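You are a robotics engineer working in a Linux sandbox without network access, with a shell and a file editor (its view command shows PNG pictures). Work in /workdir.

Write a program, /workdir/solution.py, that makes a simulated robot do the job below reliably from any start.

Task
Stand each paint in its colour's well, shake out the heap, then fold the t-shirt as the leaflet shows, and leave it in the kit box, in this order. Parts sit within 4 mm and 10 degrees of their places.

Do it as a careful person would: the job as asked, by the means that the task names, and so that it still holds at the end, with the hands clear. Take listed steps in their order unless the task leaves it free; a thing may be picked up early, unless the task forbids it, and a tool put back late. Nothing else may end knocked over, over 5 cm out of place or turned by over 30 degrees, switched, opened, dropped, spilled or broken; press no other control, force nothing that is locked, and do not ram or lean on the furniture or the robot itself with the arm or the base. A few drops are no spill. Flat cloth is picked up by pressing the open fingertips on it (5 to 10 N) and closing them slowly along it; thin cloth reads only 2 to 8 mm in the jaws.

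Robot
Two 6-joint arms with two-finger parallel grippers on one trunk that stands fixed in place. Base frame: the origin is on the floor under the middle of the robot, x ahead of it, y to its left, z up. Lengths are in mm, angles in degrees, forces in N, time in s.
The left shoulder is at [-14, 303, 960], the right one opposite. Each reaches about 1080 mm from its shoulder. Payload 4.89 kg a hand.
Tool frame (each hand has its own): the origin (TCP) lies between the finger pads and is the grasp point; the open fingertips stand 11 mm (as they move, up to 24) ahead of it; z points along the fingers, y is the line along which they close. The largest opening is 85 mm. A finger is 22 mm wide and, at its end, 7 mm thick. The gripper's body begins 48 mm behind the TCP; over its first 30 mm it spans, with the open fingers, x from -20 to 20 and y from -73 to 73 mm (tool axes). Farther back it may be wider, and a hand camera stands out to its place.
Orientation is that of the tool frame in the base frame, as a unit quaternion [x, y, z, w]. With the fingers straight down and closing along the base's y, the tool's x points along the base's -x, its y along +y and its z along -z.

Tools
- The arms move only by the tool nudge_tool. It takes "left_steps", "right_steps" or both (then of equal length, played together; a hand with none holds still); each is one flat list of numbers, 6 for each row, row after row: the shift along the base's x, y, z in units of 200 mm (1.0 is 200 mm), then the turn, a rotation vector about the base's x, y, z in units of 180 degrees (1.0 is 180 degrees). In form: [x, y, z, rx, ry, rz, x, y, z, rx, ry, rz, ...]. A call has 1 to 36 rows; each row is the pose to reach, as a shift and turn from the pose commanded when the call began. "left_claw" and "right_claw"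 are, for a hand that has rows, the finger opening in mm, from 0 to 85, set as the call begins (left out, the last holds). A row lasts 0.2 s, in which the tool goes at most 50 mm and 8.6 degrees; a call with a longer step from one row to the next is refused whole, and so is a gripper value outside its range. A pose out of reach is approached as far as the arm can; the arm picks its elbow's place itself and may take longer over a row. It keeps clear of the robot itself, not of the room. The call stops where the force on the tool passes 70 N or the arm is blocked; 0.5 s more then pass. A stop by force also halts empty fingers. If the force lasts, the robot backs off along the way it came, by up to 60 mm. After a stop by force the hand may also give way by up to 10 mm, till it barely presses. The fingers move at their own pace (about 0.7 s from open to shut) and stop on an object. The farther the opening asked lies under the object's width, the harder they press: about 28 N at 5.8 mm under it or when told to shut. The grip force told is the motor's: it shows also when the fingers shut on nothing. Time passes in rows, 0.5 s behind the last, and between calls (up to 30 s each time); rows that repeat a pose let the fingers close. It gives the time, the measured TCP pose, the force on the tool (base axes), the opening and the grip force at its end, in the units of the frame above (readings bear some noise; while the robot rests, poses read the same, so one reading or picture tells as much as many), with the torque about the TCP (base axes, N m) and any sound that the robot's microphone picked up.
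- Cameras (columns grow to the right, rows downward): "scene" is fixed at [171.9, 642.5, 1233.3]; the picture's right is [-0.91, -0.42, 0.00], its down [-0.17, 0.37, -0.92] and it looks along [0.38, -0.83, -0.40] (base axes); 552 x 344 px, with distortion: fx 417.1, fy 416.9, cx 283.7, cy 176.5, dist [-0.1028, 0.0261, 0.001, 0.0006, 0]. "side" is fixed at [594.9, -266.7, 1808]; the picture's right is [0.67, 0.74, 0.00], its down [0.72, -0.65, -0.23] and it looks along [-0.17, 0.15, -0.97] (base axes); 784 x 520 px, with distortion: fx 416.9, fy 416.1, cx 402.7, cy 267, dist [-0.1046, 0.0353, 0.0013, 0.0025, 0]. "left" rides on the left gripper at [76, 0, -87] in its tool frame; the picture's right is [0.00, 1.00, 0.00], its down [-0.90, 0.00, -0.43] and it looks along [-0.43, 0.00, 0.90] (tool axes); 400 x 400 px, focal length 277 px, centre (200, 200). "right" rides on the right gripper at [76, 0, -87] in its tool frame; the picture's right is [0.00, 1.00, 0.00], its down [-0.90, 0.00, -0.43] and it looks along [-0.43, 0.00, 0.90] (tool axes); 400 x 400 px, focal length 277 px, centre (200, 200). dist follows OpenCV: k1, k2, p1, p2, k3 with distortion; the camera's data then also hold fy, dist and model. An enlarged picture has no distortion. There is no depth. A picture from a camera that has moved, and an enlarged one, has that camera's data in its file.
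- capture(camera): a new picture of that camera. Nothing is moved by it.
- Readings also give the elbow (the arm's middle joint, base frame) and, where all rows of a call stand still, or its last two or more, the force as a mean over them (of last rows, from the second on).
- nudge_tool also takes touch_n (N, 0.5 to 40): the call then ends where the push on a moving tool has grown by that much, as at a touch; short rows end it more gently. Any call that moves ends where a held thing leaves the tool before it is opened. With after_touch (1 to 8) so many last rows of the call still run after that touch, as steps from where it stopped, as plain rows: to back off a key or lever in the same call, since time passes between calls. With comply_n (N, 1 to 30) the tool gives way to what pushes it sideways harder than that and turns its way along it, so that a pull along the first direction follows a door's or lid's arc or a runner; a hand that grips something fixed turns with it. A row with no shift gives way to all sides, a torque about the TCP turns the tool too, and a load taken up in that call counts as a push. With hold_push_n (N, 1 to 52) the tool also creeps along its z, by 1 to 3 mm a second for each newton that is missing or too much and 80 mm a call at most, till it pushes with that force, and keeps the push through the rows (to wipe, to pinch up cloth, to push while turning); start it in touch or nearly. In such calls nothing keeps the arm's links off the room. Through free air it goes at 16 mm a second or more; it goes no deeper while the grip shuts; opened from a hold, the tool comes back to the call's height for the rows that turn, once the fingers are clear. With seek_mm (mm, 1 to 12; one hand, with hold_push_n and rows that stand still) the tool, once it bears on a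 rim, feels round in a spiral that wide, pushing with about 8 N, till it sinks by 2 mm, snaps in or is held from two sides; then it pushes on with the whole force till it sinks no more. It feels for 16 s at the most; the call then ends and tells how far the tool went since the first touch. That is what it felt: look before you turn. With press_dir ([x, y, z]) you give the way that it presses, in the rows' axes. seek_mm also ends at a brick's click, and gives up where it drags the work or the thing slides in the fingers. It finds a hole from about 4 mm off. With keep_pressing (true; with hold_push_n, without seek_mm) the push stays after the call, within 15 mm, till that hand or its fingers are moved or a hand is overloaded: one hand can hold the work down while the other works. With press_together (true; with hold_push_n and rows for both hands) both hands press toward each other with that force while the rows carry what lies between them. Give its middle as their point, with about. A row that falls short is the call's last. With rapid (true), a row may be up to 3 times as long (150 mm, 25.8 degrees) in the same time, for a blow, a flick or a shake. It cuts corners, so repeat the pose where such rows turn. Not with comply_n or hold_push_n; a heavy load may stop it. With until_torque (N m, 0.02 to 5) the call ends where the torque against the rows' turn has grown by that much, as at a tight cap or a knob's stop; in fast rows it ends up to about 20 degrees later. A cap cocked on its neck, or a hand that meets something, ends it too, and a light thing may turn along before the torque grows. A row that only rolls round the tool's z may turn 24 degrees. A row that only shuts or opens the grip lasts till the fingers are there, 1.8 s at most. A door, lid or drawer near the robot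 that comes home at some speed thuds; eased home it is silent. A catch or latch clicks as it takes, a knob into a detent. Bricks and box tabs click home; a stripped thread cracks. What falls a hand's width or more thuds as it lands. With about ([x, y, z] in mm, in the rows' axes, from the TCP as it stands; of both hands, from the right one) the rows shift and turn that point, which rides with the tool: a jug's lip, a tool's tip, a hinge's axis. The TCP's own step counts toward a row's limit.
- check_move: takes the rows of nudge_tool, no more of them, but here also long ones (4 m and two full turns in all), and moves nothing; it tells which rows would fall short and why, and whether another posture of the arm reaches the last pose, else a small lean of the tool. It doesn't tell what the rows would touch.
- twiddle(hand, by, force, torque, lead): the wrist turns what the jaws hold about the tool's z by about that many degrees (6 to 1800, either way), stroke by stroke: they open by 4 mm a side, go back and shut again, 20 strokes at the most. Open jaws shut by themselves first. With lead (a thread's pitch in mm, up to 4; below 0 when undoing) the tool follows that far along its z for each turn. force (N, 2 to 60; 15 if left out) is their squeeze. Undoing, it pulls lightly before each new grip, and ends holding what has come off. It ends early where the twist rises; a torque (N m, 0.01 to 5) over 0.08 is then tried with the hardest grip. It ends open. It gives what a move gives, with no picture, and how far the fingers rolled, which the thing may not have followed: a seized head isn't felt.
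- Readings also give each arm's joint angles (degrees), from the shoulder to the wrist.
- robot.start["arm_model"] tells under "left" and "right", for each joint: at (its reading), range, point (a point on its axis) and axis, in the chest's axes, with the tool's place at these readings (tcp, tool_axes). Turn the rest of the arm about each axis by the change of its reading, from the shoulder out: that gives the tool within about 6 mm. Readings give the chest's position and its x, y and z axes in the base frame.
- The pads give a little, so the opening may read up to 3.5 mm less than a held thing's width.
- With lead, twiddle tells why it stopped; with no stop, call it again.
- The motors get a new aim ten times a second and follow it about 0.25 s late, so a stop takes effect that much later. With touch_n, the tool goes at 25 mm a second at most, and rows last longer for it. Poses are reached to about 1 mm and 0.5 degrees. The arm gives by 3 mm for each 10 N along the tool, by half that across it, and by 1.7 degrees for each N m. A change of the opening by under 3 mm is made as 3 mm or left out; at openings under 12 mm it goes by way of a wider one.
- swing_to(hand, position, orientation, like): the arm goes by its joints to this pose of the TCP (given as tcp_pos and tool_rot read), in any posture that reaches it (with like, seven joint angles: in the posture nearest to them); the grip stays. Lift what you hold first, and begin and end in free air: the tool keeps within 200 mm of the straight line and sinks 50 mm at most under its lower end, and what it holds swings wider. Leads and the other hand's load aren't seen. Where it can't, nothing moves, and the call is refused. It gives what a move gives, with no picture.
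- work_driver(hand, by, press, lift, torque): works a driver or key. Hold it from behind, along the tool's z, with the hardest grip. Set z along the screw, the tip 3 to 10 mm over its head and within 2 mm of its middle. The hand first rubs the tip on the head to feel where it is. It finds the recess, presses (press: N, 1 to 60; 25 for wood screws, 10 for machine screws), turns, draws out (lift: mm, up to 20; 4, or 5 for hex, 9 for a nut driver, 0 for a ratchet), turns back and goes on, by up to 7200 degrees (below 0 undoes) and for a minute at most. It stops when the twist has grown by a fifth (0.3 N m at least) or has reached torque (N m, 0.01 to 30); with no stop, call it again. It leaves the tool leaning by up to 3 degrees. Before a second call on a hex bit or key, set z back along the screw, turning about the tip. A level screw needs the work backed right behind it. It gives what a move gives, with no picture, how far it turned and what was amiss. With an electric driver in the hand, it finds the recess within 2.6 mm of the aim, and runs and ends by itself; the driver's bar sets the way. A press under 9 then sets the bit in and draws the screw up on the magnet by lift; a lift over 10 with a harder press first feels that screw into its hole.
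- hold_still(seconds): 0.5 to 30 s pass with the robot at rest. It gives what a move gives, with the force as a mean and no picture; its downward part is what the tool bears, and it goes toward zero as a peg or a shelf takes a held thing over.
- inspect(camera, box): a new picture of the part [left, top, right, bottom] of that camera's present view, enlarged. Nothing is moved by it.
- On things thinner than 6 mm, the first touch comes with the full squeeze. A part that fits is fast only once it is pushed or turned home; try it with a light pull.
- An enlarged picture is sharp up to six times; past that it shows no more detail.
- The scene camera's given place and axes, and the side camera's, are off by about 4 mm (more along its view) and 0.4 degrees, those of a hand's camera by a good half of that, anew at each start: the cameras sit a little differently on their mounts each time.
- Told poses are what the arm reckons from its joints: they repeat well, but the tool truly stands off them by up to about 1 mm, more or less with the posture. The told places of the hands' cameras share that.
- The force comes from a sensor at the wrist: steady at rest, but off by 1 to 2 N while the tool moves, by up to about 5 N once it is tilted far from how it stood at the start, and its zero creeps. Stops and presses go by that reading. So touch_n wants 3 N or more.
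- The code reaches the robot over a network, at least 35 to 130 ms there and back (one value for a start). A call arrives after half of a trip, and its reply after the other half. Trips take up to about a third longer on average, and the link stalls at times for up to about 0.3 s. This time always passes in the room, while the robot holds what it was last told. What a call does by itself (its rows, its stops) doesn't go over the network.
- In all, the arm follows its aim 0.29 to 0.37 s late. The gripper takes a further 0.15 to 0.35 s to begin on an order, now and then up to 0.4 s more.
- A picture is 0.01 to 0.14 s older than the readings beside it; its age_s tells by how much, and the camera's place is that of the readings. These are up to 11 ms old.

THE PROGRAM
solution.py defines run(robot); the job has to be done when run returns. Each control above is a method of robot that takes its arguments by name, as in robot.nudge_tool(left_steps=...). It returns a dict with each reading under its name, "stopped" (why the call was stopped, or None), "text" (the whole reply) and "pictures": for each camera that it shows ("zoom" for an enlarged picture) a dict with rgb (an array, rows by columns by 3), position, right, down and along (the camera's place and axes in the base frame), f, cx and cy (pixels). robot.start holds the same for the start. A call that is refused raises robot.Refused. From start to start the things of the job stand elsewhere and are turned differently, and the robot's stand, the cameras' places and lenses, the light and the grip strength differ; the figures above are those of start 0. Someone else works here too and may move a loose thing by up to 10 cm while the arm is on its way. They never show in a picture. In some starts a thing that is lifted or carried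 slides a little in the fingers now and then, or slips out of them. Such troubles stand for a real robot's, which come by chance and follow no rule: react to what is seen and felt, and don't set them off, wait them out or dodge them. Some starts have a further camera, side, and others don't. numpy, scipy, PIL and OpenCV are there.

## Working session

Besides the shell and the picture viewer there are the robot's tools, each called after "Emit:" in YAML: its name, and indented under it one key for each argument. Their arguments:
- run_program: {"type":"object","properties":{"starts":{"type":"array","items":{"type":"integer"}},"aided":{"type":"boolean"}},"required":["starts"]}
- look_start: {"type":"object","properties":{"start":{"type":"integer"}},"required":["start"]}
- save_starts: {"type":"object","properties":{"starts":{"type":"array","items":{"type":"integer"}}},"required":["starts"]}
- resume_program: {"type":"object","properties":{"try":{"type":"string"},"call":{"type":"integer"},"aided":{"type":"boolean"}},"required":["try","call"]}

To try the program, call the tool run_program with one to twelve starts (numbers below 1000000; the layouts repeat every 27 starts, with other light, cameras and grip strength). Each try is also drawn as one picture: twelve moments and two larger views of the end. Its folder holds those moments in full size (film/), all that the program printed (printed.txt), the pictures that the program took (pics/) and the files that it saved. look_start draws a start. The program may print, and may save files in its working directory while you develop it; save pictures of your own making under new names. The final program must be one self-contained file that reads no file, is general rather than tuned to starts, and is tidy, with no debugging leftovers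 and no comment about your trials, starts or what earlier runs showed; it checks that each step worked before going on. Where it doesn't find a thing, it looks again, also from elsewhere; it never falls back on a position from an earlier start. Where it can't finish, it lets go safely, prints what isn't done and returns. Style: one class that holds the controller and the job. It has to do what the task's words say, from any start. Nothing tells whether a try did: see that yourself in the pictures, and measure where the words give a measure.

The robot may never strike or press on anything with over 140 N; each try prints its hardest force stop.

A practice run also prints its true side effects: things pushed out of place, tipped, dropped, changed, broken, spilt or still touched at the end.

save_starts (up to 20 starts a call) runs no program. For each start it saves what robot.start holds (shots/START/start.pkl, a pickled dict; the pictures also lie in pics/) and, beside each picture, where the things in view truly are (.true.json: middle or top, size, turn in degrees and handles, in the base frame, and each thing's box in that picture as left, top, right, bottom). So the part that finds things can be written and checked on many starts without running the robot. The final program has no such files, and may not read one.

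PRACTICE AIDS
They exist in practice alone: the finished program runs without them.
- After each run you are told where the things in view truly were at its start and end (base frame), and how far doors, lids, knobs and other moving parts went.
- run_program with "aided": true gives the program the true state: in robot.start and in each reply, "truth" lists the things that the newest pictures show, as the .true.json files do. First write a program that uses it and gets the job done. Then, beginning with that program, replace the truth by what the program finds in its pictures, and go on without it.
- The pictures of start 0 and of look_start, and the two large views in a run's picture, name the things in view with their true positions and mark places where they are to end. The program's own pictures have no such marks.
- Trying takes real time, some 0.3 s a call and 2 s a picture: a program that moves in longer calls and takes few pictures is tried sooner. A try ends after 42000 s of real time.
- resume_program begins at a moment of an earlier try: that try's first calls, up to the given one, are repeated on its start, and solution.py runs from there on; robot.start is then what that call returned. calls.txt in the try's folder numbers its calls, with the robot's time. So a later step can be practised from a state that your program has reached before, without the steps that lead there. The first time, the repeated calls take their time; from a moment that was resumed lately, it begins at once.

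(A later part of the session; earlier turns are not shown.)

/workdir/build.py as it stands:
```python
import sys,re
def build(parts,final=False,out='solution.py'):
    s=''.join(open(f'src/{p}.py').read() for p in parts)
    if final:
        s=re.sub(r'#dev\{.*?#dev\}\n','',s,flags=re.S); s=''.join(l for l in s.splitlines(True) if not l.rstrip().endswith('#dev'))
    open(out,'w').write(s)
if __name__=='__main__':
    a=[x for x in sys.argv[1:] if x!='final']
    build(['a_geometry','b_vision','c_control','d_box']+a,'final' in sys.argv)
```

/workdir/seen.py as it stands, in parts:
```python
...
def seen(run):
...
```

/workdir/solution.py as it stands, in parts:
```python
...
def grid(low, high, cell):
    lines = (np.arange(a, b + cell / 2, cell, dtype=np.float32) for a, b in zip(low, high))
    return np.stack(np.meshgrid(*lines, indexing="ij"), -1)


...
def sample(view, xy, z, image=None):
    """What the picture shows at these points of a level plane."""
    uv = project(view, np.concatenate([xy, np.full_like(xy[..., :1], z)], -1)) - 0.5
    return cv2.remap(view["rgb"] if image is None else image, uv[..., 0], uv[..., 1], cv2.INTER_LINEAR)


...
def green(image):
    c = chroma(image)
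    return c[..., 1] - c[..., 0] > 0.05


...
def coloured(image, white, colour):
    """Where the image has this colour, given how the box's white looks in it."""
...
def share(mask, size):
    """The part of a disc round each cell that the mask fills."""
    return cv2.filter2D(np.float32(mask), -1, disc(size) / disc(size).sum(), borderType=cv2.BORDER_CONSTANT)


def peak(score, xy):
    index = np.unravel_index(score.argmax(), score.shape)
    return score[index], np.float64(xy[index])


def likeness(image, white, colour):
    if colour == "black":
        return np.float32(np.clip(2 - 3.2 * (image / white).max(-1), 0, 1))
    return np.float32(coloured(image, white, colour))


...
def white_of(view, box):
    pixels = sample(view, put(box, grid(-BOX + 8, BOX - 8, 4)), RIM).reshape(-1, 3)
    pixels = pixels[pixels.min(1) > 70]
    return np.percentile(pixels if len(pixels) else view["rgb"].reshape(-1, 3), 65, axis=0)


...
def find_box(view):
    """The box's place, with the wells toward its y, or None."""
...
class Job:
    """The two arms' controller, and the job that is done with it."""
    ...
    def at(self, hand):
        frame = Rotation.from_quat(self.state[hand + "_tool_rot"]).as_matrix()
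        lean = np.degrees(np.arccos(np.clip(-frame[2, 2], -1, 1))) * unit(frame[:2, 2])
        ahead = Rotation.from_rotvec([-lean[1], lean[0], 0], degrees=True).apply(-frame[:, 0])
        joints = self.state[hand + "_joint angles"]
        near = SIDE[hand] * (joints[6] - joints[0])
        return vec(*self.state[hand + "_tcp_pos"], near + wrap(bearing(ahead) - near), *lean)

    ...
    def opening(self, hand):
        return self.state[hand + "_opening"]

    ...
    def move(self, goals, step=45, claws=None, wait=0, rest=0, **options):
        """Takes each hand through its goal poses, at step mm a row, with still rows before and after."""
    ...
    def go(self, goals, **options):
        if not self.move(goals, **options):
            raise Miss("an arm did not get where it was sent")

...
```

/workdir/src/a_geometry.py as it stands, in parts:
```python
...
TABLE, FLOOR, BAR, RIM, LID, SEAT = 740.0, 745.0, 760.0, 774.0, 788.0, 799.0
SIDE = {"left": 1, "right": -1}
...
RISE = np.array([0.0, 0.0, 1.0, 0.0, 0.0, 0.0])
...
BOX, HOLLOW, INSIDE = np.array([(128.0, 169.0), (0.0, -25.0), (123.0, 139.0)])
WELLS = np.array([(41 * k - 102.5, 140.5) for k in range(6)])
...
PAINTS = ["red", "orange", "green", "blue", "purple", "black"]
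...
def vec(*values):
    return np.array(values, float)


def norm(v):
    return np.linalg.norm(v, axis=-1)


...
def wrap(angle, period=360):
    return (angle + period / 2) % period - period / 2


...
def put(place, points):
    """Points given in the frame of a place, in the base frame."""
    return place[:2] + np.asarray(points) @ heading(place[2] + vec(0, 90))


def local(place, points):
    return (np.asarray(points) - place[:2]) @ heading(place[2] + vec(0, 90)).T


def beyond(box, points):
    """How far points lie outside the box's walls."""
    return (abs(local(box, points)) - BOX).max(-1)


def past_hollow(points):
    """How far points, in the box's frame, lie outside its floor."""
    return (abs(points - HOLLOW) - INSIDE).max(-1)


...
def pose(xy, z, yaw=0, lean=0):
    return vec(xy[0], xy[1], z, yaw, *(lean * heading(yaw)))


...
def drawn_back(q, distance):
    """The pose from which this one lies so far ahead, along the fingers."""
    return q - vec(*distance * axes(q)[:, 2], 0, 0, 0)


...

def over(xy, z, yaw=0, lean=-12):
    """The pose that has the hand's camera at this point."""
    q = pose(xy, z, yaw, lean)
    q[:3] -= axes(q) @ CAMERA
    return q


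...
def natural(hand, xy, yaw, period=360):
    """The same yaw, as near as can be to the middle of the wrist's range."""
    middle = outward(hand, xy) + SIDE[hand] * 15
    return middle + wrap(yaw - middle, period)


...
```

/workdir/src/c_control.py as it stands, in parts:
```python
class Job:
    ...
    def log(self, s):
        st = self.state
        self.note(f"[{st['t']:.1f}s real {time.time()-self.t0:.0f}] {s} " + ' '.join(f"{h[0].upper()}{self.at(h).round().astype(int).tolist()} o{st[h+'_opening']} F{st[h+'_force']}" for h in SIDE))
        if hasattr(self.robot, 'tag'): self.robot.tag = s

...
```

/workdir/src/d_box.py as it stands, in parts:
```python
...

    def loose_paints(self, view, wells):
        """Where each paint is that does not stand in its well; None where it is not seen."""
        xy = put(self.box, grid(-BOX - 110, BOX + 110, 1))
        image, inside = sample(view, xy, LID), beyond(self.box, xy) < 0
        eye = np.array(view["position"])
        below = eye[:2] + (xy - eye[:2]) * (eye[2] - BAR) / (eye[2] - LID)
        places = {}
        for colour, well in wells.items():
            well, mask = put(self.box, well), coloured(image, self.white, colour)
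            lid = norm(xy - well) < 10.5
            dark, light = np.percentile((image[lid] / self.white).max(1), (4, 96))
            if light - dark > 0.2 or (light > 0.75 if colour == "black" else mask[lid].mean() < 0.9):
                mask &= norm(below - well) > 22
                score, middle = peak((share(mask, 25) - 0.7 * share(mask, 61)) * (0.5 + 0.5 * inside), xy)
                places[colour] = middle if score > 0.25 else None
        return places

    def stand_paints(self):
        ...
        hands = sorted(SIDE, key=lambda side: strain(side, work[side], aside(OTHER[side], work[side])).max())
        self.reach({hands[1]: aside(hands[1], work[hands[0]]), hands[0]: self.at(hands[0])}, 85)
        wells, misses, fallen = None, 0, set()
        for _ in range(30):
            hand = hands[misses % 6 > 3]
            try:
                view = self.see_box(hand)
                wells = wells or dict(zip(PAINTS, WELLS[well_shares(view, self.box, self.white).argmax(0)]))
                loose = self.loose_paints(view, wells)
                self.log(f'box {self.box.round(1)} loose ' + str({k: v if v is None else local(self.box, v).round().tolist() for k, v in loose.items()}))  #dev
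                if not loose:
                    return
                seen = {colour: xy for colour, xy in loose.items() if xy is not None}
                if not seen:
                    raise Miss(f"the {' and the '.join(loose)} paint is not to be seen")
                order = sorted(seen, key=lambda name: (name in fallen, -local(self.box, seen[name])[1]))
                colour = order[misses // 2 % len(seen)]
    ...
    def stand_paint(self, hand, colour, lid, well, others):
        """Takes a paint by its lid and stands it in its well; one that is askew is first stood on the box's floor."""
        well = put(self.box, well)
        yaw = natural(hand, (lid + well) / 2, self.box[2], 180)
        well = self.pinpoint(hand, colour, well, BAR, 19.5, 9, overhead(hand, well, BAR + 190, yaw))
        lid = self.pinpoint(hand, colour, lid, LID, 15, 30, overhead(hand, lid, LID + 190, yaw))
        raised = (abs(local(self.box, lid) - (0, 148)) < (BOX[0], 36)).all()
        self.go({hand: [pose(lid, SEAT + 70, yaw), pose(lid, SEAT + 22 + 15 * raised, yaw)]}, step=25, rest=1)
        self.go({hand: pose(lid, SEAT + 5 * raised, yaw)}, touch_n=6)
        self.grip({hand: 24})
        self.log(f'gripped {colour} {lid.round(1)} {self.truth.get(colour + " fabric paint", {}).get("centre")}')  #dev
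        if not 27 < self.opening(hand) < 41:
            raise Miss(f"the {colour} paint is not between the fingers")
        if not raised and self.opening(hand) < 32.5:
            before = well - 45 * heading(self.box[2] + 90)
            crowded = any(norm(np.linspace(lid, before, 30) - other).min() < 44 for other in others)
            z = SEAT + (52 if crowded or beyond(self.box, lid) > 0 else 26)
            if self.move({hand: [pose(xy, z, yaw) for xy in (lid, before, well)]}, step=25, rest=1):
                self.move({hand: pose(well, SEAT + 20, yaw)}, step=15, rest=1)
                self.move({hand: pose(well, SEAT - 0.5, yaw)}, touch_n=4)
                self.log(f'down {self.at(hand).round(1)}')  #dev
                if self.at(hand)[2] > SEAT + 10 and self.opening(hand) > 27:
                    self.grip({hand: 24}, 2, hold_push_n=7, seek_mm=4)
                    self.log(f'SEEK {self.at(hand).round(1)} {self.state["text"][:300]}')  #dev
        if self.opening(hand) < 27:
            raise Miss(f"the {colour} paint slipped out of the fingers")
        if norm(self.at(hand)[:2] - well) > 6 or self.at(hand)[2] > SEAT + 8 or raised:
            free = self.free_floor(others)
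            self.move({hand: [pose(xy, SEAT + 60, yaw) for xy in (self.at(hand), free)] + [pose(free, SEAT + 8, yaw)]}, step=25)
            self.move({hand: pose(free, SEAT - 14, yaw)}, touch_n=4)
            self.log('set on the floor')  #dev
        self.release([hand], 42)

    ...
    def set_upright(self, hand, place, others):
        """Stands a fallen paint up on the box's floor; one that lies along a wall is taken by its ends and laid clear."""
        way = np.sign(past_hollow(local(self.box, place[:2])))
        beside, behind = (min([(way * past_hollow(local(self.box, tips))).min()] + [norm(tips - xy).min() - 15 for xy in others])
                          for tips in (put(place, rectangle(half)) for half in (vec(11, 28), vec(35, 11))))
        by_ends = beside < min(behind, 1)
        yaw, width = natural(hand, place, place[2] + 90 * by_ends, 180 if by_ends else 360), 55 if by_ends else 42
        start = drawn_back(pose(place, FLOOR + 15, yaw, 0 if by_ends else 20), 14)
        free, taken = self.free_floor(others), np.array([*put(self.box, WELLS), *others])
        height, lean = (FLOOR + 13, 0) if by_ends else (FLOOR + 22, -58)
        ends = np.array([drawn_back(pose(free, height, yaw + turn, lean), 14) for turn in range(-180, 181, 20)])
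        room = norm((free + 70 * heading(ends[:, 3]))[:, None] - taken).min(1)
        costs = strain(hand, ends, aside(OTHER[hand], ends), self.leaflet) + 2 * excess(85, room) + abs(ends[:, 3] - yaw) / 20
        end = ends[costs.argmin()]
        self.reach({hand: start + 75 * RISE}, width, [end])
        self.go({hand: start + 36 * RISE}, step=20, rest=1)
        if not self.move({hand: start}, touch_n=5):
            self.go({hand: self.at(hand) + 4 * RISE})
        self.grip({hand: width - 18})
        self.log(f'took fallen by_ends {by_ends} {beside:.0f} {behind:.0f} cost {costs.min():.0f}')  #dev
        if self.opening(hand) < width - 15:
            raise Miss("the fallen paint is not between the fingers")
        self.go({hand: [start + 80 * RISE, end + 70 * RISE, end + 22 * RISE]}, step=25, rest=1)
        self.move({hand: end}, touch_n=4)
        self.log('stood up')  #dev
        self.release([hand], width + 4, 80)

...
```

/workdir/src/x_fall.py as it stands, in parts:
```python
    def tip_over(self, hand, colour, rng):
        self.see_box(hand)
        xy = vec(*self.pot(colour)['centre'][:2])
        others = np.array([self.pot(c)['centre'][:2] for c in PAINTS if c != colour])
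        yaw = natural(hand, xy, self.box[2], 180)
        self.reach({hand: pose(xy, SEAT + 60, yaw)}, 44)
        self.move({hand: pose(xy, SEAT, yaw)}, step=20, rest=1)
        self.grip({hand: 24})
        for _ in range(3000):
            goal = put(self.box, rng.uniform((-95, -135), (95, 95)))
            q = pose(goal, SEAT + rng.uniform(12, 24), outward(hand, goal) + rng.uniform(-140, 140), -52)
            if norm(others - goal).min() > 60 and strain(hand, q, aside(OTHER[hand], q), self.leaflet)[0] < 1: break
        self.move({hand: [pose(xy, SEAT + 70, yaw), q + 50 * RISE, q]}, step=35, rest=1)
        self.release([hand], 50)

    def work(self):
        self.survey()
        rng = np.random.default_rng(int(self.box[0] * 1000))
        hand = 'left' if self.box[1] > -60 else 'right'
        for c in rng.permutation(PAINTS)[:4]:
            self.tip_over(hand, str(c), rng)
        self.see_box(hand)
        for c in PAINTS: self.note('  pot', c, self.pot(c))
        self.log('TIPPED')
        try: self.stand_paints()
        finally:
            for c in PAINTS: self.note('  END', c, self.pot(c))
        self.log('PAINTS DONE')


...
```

```bash
cd /workdir
cat > fs.sh <<'EOF'
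#!/bin/bash
# summary of a fallen-pot batch: fs.sh 017 1000 [n]
sed -n '/TIPPED/,$p' runs/$1_start$2/log.txt | grep -E "fallen\?|took|MISS|lid end|stood up|gripped|END" | sed -e 's/^\[[0-9.]*s real [0-9]*\] //' -e 's/ L\[.*//' -e "s/{'centre': \(\[[^]]*\]\).*'tilt': \([0-9.-]*\).*/\1 t\2/" -e 's/\.0\b//g' -e 's/MISS the /M:/' -e 's/ paint or its well is not where it was/?/' -e 's/  fallen? /F /' -e 's/  lid end/le/' -e 's/took fallen by_ends/took/' | cut -c1-75 | tr -s ' ' | head -n ${3:-200} | tr '\n' '|'; echo
EOF
chmod +x fs.sh; for s in 1000 1005 1017; do echo "== $s"; ./fs.sh 017 $s 52 | cut -c1-2300; done; grep -h "lid end" runs/017*/log.txt | sed 's/.*\[//;s/\]//' | awk '{a=$1>$2?$1:$2; b=$1>$2?$2:$1; print a, b}' | sort -n | uniq | head -12 | tr '\n' '|'; grep -h END runs/017*/log.txt | sed "s/.*'tilt': \([0-9.-]*\).*/\1/" | sort | uniq -c
```

```text
== 1000
MISS an arm did not get where it was sent|F red 0.39 None [389, -22, 766] t0|MISS an arm did not get where it was sent|F blue 0.39 None [415, -1, 766] t0|MISS an arm did not get where it was sent|F blue 0.39 None [415, -1, 766] t0|MISS an arm did not get where it was sent|F purple 0.39 None [526, 35, 766] t0|gripped purple [527.6 34.7] [526, 35, 767]|MISS an arm did not get where it was sent|F red 0.39 None [389, -22, 766] t0|MISS an arm did not get where it was sent|F blue 0.39 None [415, -1, 766] t0|MISS an arm did not get where it was sent|F blue 0.39 None [415, -1, 766] t0|MISS an arm did not get where it was sent|F green 0.38 None [451, 128, 767] t0|gripped green [452.3 127.5] [451, 128, 767]|MISS an arm did not get where it was sent|F red 0.39 None [389, -22, 766] t0|MISS an arm did not get where it was sent|F blue 0.39 None [415, -1, 766] t0|MISS an arm did not get where it was sent|F blue 0.39 None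 [415, -1, 766] t0|MISS an arm did not get where it was sent|F orange 0.39 None [549, 110, 766] t0|gripped orange [550.3 108.9] [549, 109, 767]|MISS an arm did not get where it was sent|F red 0.39 None [389, -22, 766] t0|MISS an arm did not get where it was sent|F blue 0.39 None [415, -1, 766] t0|MISS an arm did not get where it was sent|F blue 0.39 None [415, -1, 766] t0|MISS an arm did not get where it was sent|F black 0.83 [479.76623267 165.17800877 33. ] [476, 167, 760] t90|F black 0.81 [478.76623267 164.67800877 33. ] [476, 167, 760] t90|le 213 [-0.004 2.021]|MISS an arm did not get where it was sent|F red 0.39 None [389, -22, 766] t0|MISS an arm did not get where it was sent|F blue 0.39 None [416, -1, 766] t0|MISS an arm did not get where it was sent|F blue 0.39 None [416, -1, 766] t0|MISS an arm did not get where it was sent|F black 0.83 [479.85150233 165.26366228 33. ] [476, 167, 760] t90|F black 0.82 [478.85150233 164.76366228 33. ] [476, 167, 760] t90|le 213 [0.008 2.01 ]|took False 14 8 cost 0|stood up|MISS an arm did not get where it was sent|F red 0.39 None [389, -22, 766] t0|MISS an arm did not get where it was sent|
== 1005
gripped green [ 470.6 -143.3] [471, -143, 767]|M:red?|F red 0.84 [ 360.42784676 -152.38636099 81. ] [362, -152, 760] t90|F red 0.86 [ 360.92784676 -150.88636099 81. ] [362, -152, 760] t90|le 81 [1.101 0.05 ]|M:purple?|F purple 0.85 [ 564.06265255 -132.25680902 111. ] [565, -131, 760] |F purple 0.87 [ 563.06265255 -130.75680902 111. ] [565, -131, 760] |le 111 [1.105 0.1 ]|gripped orange [513. 33.5] [513, 34, 767]|gripped blue [379.4 26.3] [379, 27, 767]|M:black?|F black 0.45 None [533, -66, 760] t90|M:black?|F red 0.84 [ 360.27659105 -152.60722221 81. ] [362, -152, 760] t90|F red 0.86 [ 360.27659105 -151.10722221 81. ] [362, -152, 760] t90|le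 81 [1.171 0.132]|took False -5 -12 cost 4|M:fallen paint is not between the fingers|F red 0.84 [ 360.25085742 -152.18556738 81. ] [362, -152, 760] t90|F red 0.86 [ 360.75085742 -150.68556738 81. ] [362, -152, 760] t90|le 81 [1.152 0.12 ]|took False -5 -12 cost 4|M:fallen paint is not between the fingers|F purple 0.85 [ 566.09634466 -137.6716834 111. ] [565, -131, 760] |F purple 0.88 [ 565.59634466 -136.1716834 111. ] [565, -131, 760] |le 111 [1.011 0.014]|took True -12 -9 cost 0|M:fallen paint is not between the fingers|F purple 0.86 [ 566.74555394 -137.88456972 108. ] [565, -132, 760] |F purple 0.88 [ 566.24555394 -136.88456972 108. ] [565, -132, 760] |le 108 [1.056 0.03 ]|took True -13 -10 cost 0|stood up|M:black?|F black 0.41 None [533, -66, 760] t90|M:black?|F red 0.83 [ 360.27018075 -152.32890619 81. ] [362, -152, 760] t90|F red 0.87 [ 360.77018075 -150.82890619 81. ] [362, -152, 760] t90|le 81 [1.134 0.032]|took False -5 -11 cost 2|M:fallen paint is not between the fingers|F red 0.85 [ 360.55554306 -152.44300575 81. ] [362, -152, 760] t90|F red 0.86 [ 360.55554306 -150.94300575 81. ] [362, -152, 760] t90|le 81 [1.138 0.118]|took False -5 -12 cost 2|M:fallen paint is not between the fingers|F purple 0.89 [ 458.09395006 -114.74235929 108. ] [457, -109, 760] |F purple 0.9 [ 457.59395006 -113.74235929 108. ] [457, -109, 760] t|le 108 [1.018 0.006]|took False 42 22 cost 4|stood up|
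== 1017
gripped red [520.3 123.6] [521, 124, 767]|M:purple?|F purple 0.91 [407.59403317 19.3515017 0. ] [411, 23, 760] t90|F purple 0.93 [408.59403317 18.8515017 0. ] [411, 23, 760] t90|le 0 [1.044 0.087]|gripped orange [460.1 -13.8] [460, -13, 767]|gripped green [551.6 48.8] [552, 49, 767]|gripped blue [494.6 -57.9] [495, -58, 767]|M:black?|F black 0.27 None [439, 169, 760] t90|M:black?|F purple 0.91 [407.69243833 19.3988081 0. ] [411, 23, 760] t90|F purple 0.94 [409.19243833 19.3988081 0. ] [411, 23, 760] t90|le 0 [1.041 0.012]|took False 13 4 cost 2|stood up|M:black?|F black 0.3 None [439, 169, 760] t90|M:black?|F purple 0.38 None [428, 126, 766] t0|gripped purple [427.3 126.3] [428, 127, 767]|M:black?|F black 0.31 None [491, 229, 760] t90|M:black?|F black 0.3 None [491, 229, 760] t90|M:black?|F black 0.28 None [491, 229, 760] t90|M:black?|F black 0.31 None [491, 229, 760] t90|M:black?|F black 0.3 None [491, 229, 760] t90|M:black?|F black 0.29 None [491, 229, 760] t90|M:black?|F black 0.28 None [491, 229, 760] t90|M:black?|F black 0.25 None [491, 229, 760] t90|M:black?|F black 0.28 None [491, 229, 760] t90|M:black?|F black 0.3 None [491, 229, 760] t90|M:black?|F black 0.59 None [491, 229, 760] t90|M:black?|F black 0.3 None [491, 229, 760] t90|M:black?|F black 0.3 None [491, 229, 760] t90|M:black?|F black 0.41 None [491, 229, 760] t90|M:black?|F black 0.28 None [491, 229, 760] t90|M:black?|
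0.864 0.003|0.878 0.003|0.882 0.006|0.944 0.002|0.953 0.002|1.011 0.014|1.018 0.006|1.041 0.012|1.044 0.087|1.056 0.03|1.072 0.011|1.088 0.011|     44 0
      1 180
      3 90
```

```bash
cd /workdir && grep -H END runs/017*/log.txt | grep "'tilt': 180" | cut -c1-200; s=$(grep -l "END.*'tilt': 180" runs/017*/log.txt | sed 's/.*start//;s/\/.*//'); grep "  pot " runs/017_start$s/log.txt | cut -c1-100; ./fs.sh 017 $s 60 | cut -c1-1500; python - <<'EOF'
from PIL import Image
import numpy as np, glob
r=[]
for s,ks in ((1005,(-7,-3,-2,-1)),(1017,(-4,-3,-2,-1))):
    a=sorted(glob.glob(f'runs/017_start{s}/pics/*_left.png')+glob.glob(f'runs/017_start{s}/pics/*_right.png')); print([a[k][-14:] for k in ks])
    r.append(np.hstack([np.array(Image.open(a[k]).convert('RGB')) for k in ks]))
Image.fromarray(np.vstack(r)).save('view/m.png')
EOF
```

```text
runs/017_start1006/log.txt:  END purple {'centre': [446.0, 164.0, 766.0], 'yaw': -106.0, 'tilt': 180, 'foot_top_z': [745.0, 788.0]}
  pot red {'centre': [298.0, 133.0, 760.0], 'yaw': -64.0, 'tilt': 90, 'foot_top_z': [742.0, 778.0]}
  pot orange {'centre': [405.0, 49.0, 767.0], 'yaw': -9.0, 'tilt': 0, 'foot_top_z': [745.0, 788.0]}
  pot green {'centre': [351.0, 32.0, 766.0], 'yaw': -13.0, 'tilt': 0, 'foot_top_z': [745.0, 788.0]}
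  pot blue {'centre': [442.0, 92.0, 760.0], 'yaw': 12.0, 'tilt': 90, 'foot_top_z': [744.0, 776.0]}
  pot purple {'centre': [258.0, -56.0, 766.0], 'yaw': -106.0, 'tilt': 180, 'foot_top_z': [745.0, 788
  pot black {'centre': [334.0, -46.0, 766.0], 'yaw': -13.0, 'tilt': 0, 'foot_top_z': [745.0, 788.0]}
M:red?|F red 0.9 [300.56852656 134.66563108 27. ] [298, 133, 760] t90|F red 0.91 [300.06852656 134.66563108 27. ] [298, 133, 760] t90|le 207 [0.011 1.088]|M:blue?|F blue 0.9 [443.58106311 93.2552136 102. ] [442, 92, 760] t90|F blue 0.92 [444.08106311 92.7552136 102. ] [442, 92, 760] t90|le 282 [0.018 1.205]|gripped orange [404.5 49.7] [405, 49, 767]|gripped green [350.7 33.5] [351, 32, 767]|gripped black [333.8 -44.5] [334, -46, 767]|gripped purple [256.8 -55. ] [258, -56, 767]|F red 0.9 [300.89454815 134.90713332 27. ] [298, 133, 760] t90|F red 0.91 [299.89454815 134.40713332 27. ] [298, 133, 760] t90|le 207 [0.011 1.072]|took False 6 4 cost 6|stood up|F blue 0.91 [443.35008212 93.49106788 102. ] [442, 92, 760] t90|F blue 0.92 [443.85008212 92.49106788 102. ] [442, 92, 760] t90|le 282 [0.047 1.124]|took False 19 5 cost 4|stood up|F red 0.38 None [355, 84, 766] t0|gripped red [354.2 85.5] [355, 85, 767]|F blue 0.38 None [418, 28, 766] t0|gripped blue [417.7 29.1] [418, 29, 767]| END red [286, 203, 766] t0| END orange [326, 193, 766] t0| END green [366, 185, 766] t0| END blue [406, 175, 766] t0| END purple [446, 164, 766] t180| END black [485, 156, 766] t0|
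['/376_right.png', 's/385_left.png', 's/387_left.png', 's/389_left.png']
['/325_right.png', '/327_right.png', '/329_right.png', '/331_right.png']
```

View /workdir/view/m.png

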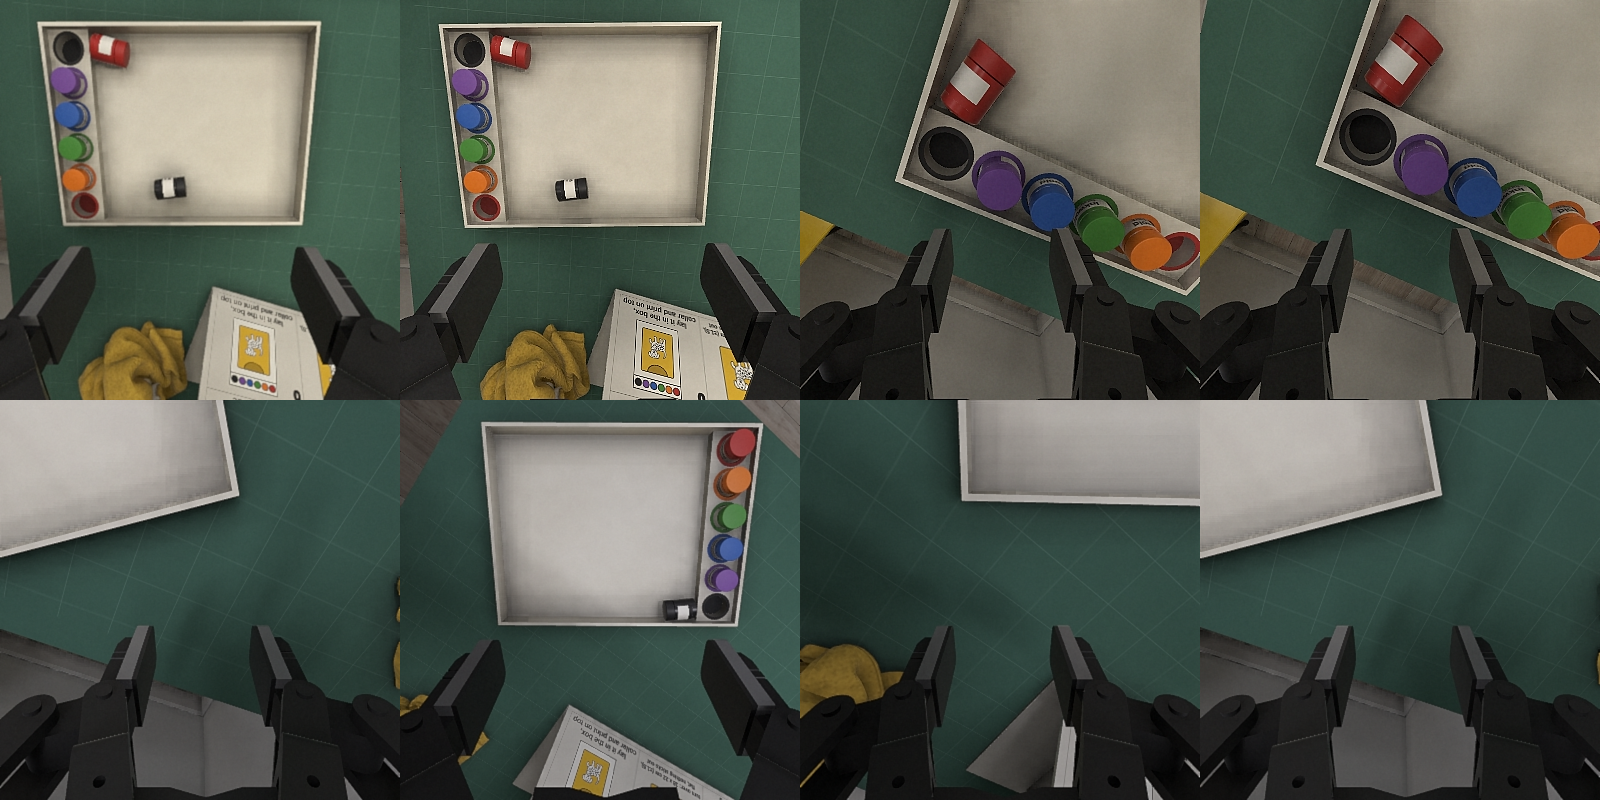

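```bash
cd /workdir && python - <<'EOF'
def rep(a,b):
    global s
    assert s.count(a)==1,(a,s.count(a)); s=s.replace(a,b)
p='src/a_geometry.py'; s=open(p).read()
rep('''def over(xy, z''','''def fingertips(xy, yaw, width):
    """Points on the outer faces of the open fingertips."""
    return put(vec(*xy, yaw), [(x, side * (width / 2 + 7)) for x in (-11, 0, 11) for side in SIDE.values()])


def clear_of(pots, points):
    """How far points stay from these pots."""
    return min((norm(points - xy).min() - 15 for xy in pots), default=np.inf)


def over(xy, z''')
open(p,'w').write(s)

p='src/d_box.py'; s=open(p).read()
rep('''                mask &= norm(below - well) > 22
                score, middle = peak((share(mask, 25) - 0.7 * share(mask, 61)) * (0.5 + 0.5 * inside), xy)
                places[colour] = middle if score > 0.25 else None
''','''                mask &= (norm(below - well) > 22) & (inside | ~coloured(image, image.max(-1, keepdims=True) + 1, "table"))
                blob = share(mask, 25) - 0.7 * share(mask, 61)
                score, middle = peak(blob + (inside & (blob > 0.27)), xy)
                self.blob = score  #dev
                places[colour] = middle if score > 0.33 else None
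''')
rep('''        self.go({hand: [pose(lid, SEAT + 70, yaw), pose(lid, SEAT + 22 + 15 * raised, yaw)]}, step=25, rest=1)
        self.go({hand: pose(lid, SEAT + 5 * raised, yaw)}, touch_n=6)
''','''        near = [xy for xy in [*others, *put(self.box, WELLS)] if norm(xy - lid) > 24]
        turns = (natural(hand, lid, yaw + turn, 180) for turn in (30, -30, 60, -60, 90))
        grasp = max(yaw, *turns, key=lambda turn: min(clear_of(near, fingertips(lid, turn, 44)), 3))
        self.go({hand: [pose(lid, z, grasp) for z in (SEAT + 70, SEAT + 22 + 15 * raised)]}, step=25, rest=1)
        self.go({hand: pose(lid, SEAT + 5 * raised, grasp)}, touch_n=6)
''')
rep("if self.move({hand: [pose(xy, z, yaw) for xy in (lid, before, well)]}, step=25, rest=1):","if self.move({hand: [pose(lid, z, grasp), pose(before, z, yaw), pose(well, z, yaw)]}, step=25, rest=1):")
rep('''            self.move({hand: [pose(xy, SEAT + 60, yaw) for xy in (self.at(hand), free)] + [pose(free, SEAT + 8, yaw)]}, step=25)
''','''            lifted = pose(self.at(hand), SEAT + 60, self.at(hand)[3])
            self.move({hand: [lifted, pose(free, SEAT + 60, yaw), pose(free, SEAT + 8, yaw)]}, step=25)
''')
a=s.index('        way = np.sign(past_hollow'); b=s.index('        free, taken =')
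s=s[:a]+'''        xy, way = place[:2], np.sign(past_hollow(local(self.box, place[:2])))
        inward = local(place, put(self.box, HOLLOW))[1]
        shifted = put(place, (0, np.clip(inward, -4, 4)))
        beside, behind = fingertips(xy, place[2], 42), fingertips(shifted, place[2] + 90, 56)
        by_ends = (min((way * past_hollow(local(self.box, beside))).min(), clear_of(others, beside)) < 1
                   and min((way * beyond(self.box, behind)).min() - 5, clear_of(others, behind)) > -3)
        if by_ends:
            yaw, width, height, lean = natural(hand, xy, place[2] + 90, 180), 56, FLOOR + 13, 0
            start = pose(shifted, FLOOR + 28, yaw)
        else:
            yaw, width, height, lean = natural(hand, xy, place[2]), 42, FLOOR + 22, -58
            start = drawn_back(pose(xy, FLOOR + 15, yaw, 20), 14)
'''+s[b:]
rep("        height, lean = (FLOOR + 13, 0) if by_ends else (FLOOR + 22, -58)\n","")
rep("self.go({hand: self.at(hand) + 4 * RISE})","self.go({hand: self.at(hand) + 2 * RISE})")
rep("{by_ends} {beside:.0f} {behind:.0f} cost","{by_ends} {local(self.box, xy).round()} {wrap(place[2] - self.box[2]):.0f} z {self.at(hand)[2] - start[2]:.0f} o {self.opening(hand)} cost")
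rep("if self.opening(hand) < width - 15:","if self.opening(hand) < width - 16:")
open(p,'w').write(s)
EOF
python build.py x_fall && cat > t17.py <<'EOF'
import solution as S, json, numpy as np, glob, re, sys
from PIL import Image
def V(p):
    j=json.load(open(p[:-4]+'.json')); j['rgb']=np.array(Image.open(p).convert('RGB')); return j
class R: start={}
j=S.Job(R)
for d in sorted(glob.glob('runs/017*')):
    log=open(d+'/log.txt').read(); T={m[0]:np.array(eval(m[1])) for m in re.findall(r"  pot (\w+) \{'centre': (\[[^]]*\])",log)}
    views=[v for v in map(V,sorted(glob.glob(d+'/pics/*_left.png')+glob.glob(d+'/pics/*_right.png'))) if abs(v['position'][2]-1150)<3]
    out=[]
    for v,TT in ((views[4],T),(views[-1],{m[0]:np.array(eval(m[1])) for m in re.findall(r"END (\w+) \{'centre': (\[[^]]*\])",log)})):
        j.box=S.find_box(v); j.white=S.white_of(v,j.box)
        for c,w in zip(S.PAINTS,S.WELLS):
            r=j.loose_paints(v,{c:w})
            if r: out.append(f"{c[:3]}{'L' if TT[c][2]<763 else ''}:{j.blob:.2f}/"+('None' if r[c] is None else '%.0f'%S.norm(r[c]-TT[c][:2])))
        out.append('|')
    print(d[-4:],*out)
EOF
python t17.py
```

```text
1000 red:1.81/6 ora:1.80/3 gre:1.83/4 blu:1.81/7 pur:1.83/3 blaL:1.67/13 | red:1.80/4 blu:1.81/3 bla:1.82/183 |
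1001 red:1.82/4 oraL:1.61/21 gre:1.82/3 blu:1.82/2 pur:1.83/3 bla:1.83/1 | |
1003 red:1.81/3 oraL:1.80/61 gre:1.85/3 blu:1.80/4 pur:1.81/5 bla:1.83/4 | |
1005 redL:1.76/19 ora:1.79/2 gre:1.80/1 blu:1.81/1 purL:1.76/21 blaL:1.65/252 | redL:1.76/19 blaL:1.66/252 |
1006 redL:1.55/16 ora:1.81/5 gre:1.86/1 bluL:1.61/18 pur:1.83/3 bla:1.84/2 | |
1011 red:1.82/6 ora:1.79/5 greL:1.67/23 blu:1.81/6 pur:1.84/2 bla:1.82/5 | |
1017 red:1.82/4 ora:1.79/4 gre:1.83/2 blu:1.78/4 purL:1.62/20 blaL:1.76/236 | blaL:1.75/233 |
1019 red:1.82/5 oraL:1.76/19 gre:1.81/5 blu:1.80/5 pur:1.82/5 bla:1.83/4 | |/workdir/solution.py:331: RuntimeWarning: divide by zero encountered in divide
  hue, saturation, value = cv2.split(cv2.cvtColor(np.float32(image / white), cv2.COLOR_RGB2HSV))
```

```bash
cd /workdir && cat > t18.py <<'EOF'
import solution as S, json, numpy as np, glob, re, sys
from PIL import Image
def V(p):
    j=json.load(open(p[:-4]+'.json')); j['rgb']=np.array(Image.open(p).convert('RGB')); return j
r=[]
for p in ('runs/017_start1005/pics/385_left.png','runs/017_start1017/pics/327_right.png'):
    v=V(p); box=S.find_box(v); w=S.white_of(v,box); xy=S.put(box,S.grid(-S.BOX-110,S.BOX+110,1)); im=S.sample(v,xy,S.LID); m=S.coloured(im,w,'black')
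    blob=S.share(m,25)-0.7*S.share(m,61); ins=S.beyond(box,xy)<0
    print(box,S.local(box,S.peak(blob*ins,xy)[1]),(blob*ins).max())
    r+= [im,np.dstack([m*200,m*200*~S.green(im),ins*90]).astype(np.uint8)]
Image.fromarray(np.hstack(r)).resize((1340,286)).save('view/m.png')
EOF
python t18.py
```

```text
[ 451.99728488  -56.09152301 -175.13229284] [ 92. 127.] 0.66591454
[458.63382432  92.49556071  37.86866094] [ 108. -145.] 0.7465187
```

View /workdir/view/m.png

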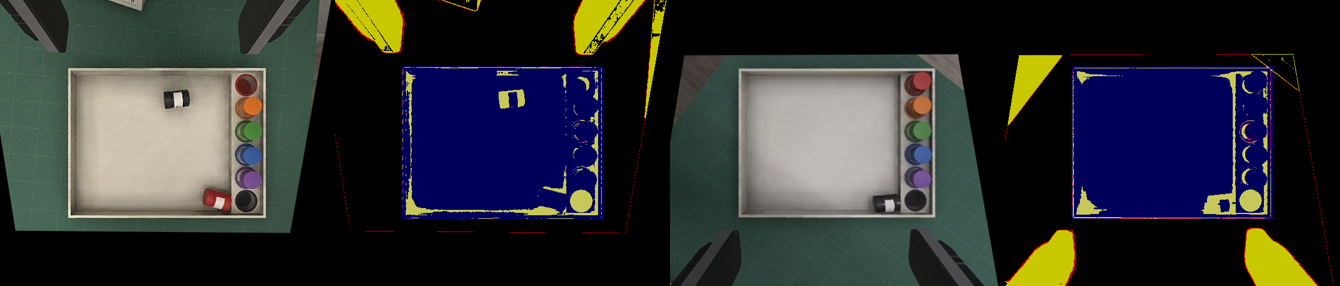

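```bash
cd /workdir && python - <<'EOF'
def rep(a,b):
    global s
    assert s.count(a)==1,(a,s.count(a)); s=s.replace(a,b)
p='src/d_box.py'; s=open(p).read()
rep('''                mask &= (norm(below - well) > 22) & (inside | ~coloured(image, image.max(-1, keepdims=True) + 1, "table"))
''','''                mask = mask * (norm(below - well) > 22) * likeness(image, self.white, colour)
''')
open(p,'w').write(s)
EOF
python build.py x_fall && python t17.py; cat > t19.py <<'EOF'
# regression: first close view of the box in all earlier full runs
import solution as S, json, numpy as np, glob, re, sys
from PIL import Image
def V(p):
    j=json.load(open(p[:-4]+'.json')); j['rgb']=np.array(Image.open(p).convert('RGB')); return j
class R: start={}
j=S.Job(R); out=[]
L={'red':(65,-12),'orange':(-67,-84),'green':(0,-10),'blue':(67,-87),'purple':(-64,-7),'black':(1,-90)}
for d in sorted(glob.glob('runs/01[3456]*')):
    for p in sorted(glob.glob(d+'/pics/*_left.png')+glob.glob(d+'/pics/*_right.png'))[:8]:
        v=V(p)
        if abs(v['position'][2]-1150)<3 and 'pics/000' not in p: break
    else: continue
    j.box=S.find_box(v); j.white=S.white_of(v,j.box); e=[]
    for c,w in zip(S.PAINTS,S.WELLS):
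        r=j.loose_paints(v,{c:w}); e.append((j.blob, 999 if not r or r[c] is None else S.norm(S.local(j.box,r[c])-L[c])))
    e=np.array(e); out.append((e[:,0].min(),e[-1,0],e[:,1].max()))
out=np.array(out); print(len(out),out.min(0).round(2),out.max(0).round(2),np.sort(out[:,1])[:6].round(2))
EOF
python t19.py
```

```text
1000 red:1.81/6 ora:1.80/3 gre:1.83/4 blu:1.81/7 pur:1.83/3 blaL:1.63/13 | red:1.80/4 blu:1.81/3 bla:1.80/182 |
1001 red:1.82/4 oraL:1.61/21 gre:1.82/3 blu:1.82/2 pur:1.83/3 bla:1.83/2 | |
1003 red:1.81/3 oraL:1.80/61 gre:1.85/3 blu:1.80/4 pur:1.81/5 bla:1.54/4 | |
1005 redL:1.76/19 ora:1.79/2 gre:1.80/1 blu:1.81/1 purL:1.76/21 blaL:1.57/17 | redL:1.76/19 blaL:1.56/17 |
1006 redL:1.55/16 ora:1.81/5 gre:1.86/1 bluL:1.61/18 pur:1.83/3 bla:1.67/2 | |
1011 red:1.82/6 ora:1.79/5 greL:1.67/23 blu:1.81/6 pur:1.84/2 bla:1.84/3 | |
1017 red:1.82/4 ora:1.79/4 gre:1.83/2 blu:1.78/4 purL:1.62/20 blaL:1.62/22 | blaL:1.64/21 |
1019 red:1.82/5 oraL:1.76/19 gre:1.81/5 blu:1.80/5 pur:1.82/5 bla:1.51/2 | |
48 [1.33 1.33 2.83] [1.8  1.84 7.07] [1.33 1.37 1.41 1.41 1.41 1.42]
```

```bash
cd /workdir && python - <<'EOF'
def rep(a,b):
    global s
    assert s.count(a)==1,(a,s.count(a)); s=s.replace(a,b)
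p='src/d_box.py'; s=open(p).read()
rep('''                mask = mask * (norm(below - well) > 22) * likeness(image, self.white, colour)
''','''                mask = mask * (norm(below - well) > 22) * (likeness(image, self.white, colour) if strict else 1)
''')
rep('''    def loose_paints(self, view, wells):
        """Where each paint is that does not stand in its well; None where it is not seen."""''','''    def loose_paints(self, view, wells, strict):
        """Where each paint is that does not stand in its well, or None; a strict search takes no shade for black."""''')
rep("loose = self.loose_paints(view, wells)","loose = self.loose_paints(view, wells, misses % 2)")
open(p,'w').write(s)
p='src/x_fall.py'; s=open(p).read()
rep("SEAT + rng.uniform(12, 24)","SEAT + rng.uniform(2, 14)")
rep("rng.permutation(PAINTS)[:4]","[*rng.permutation(PAINTS[:5])[:3], 'black']")
rep("    def work(self):\n","    def work(self):\n")
open(p,'w').write(s)
EOF
python build.py x_fall && sed -i 's/{c:w})/{c:w},0)/' t19.py t17.py && python t19.py
```

```text
48 [1.79 1.8  2.83] [1.81 1.84 7.07] [1.8  1.81 1.81 1.81 1.82 1.82]
```

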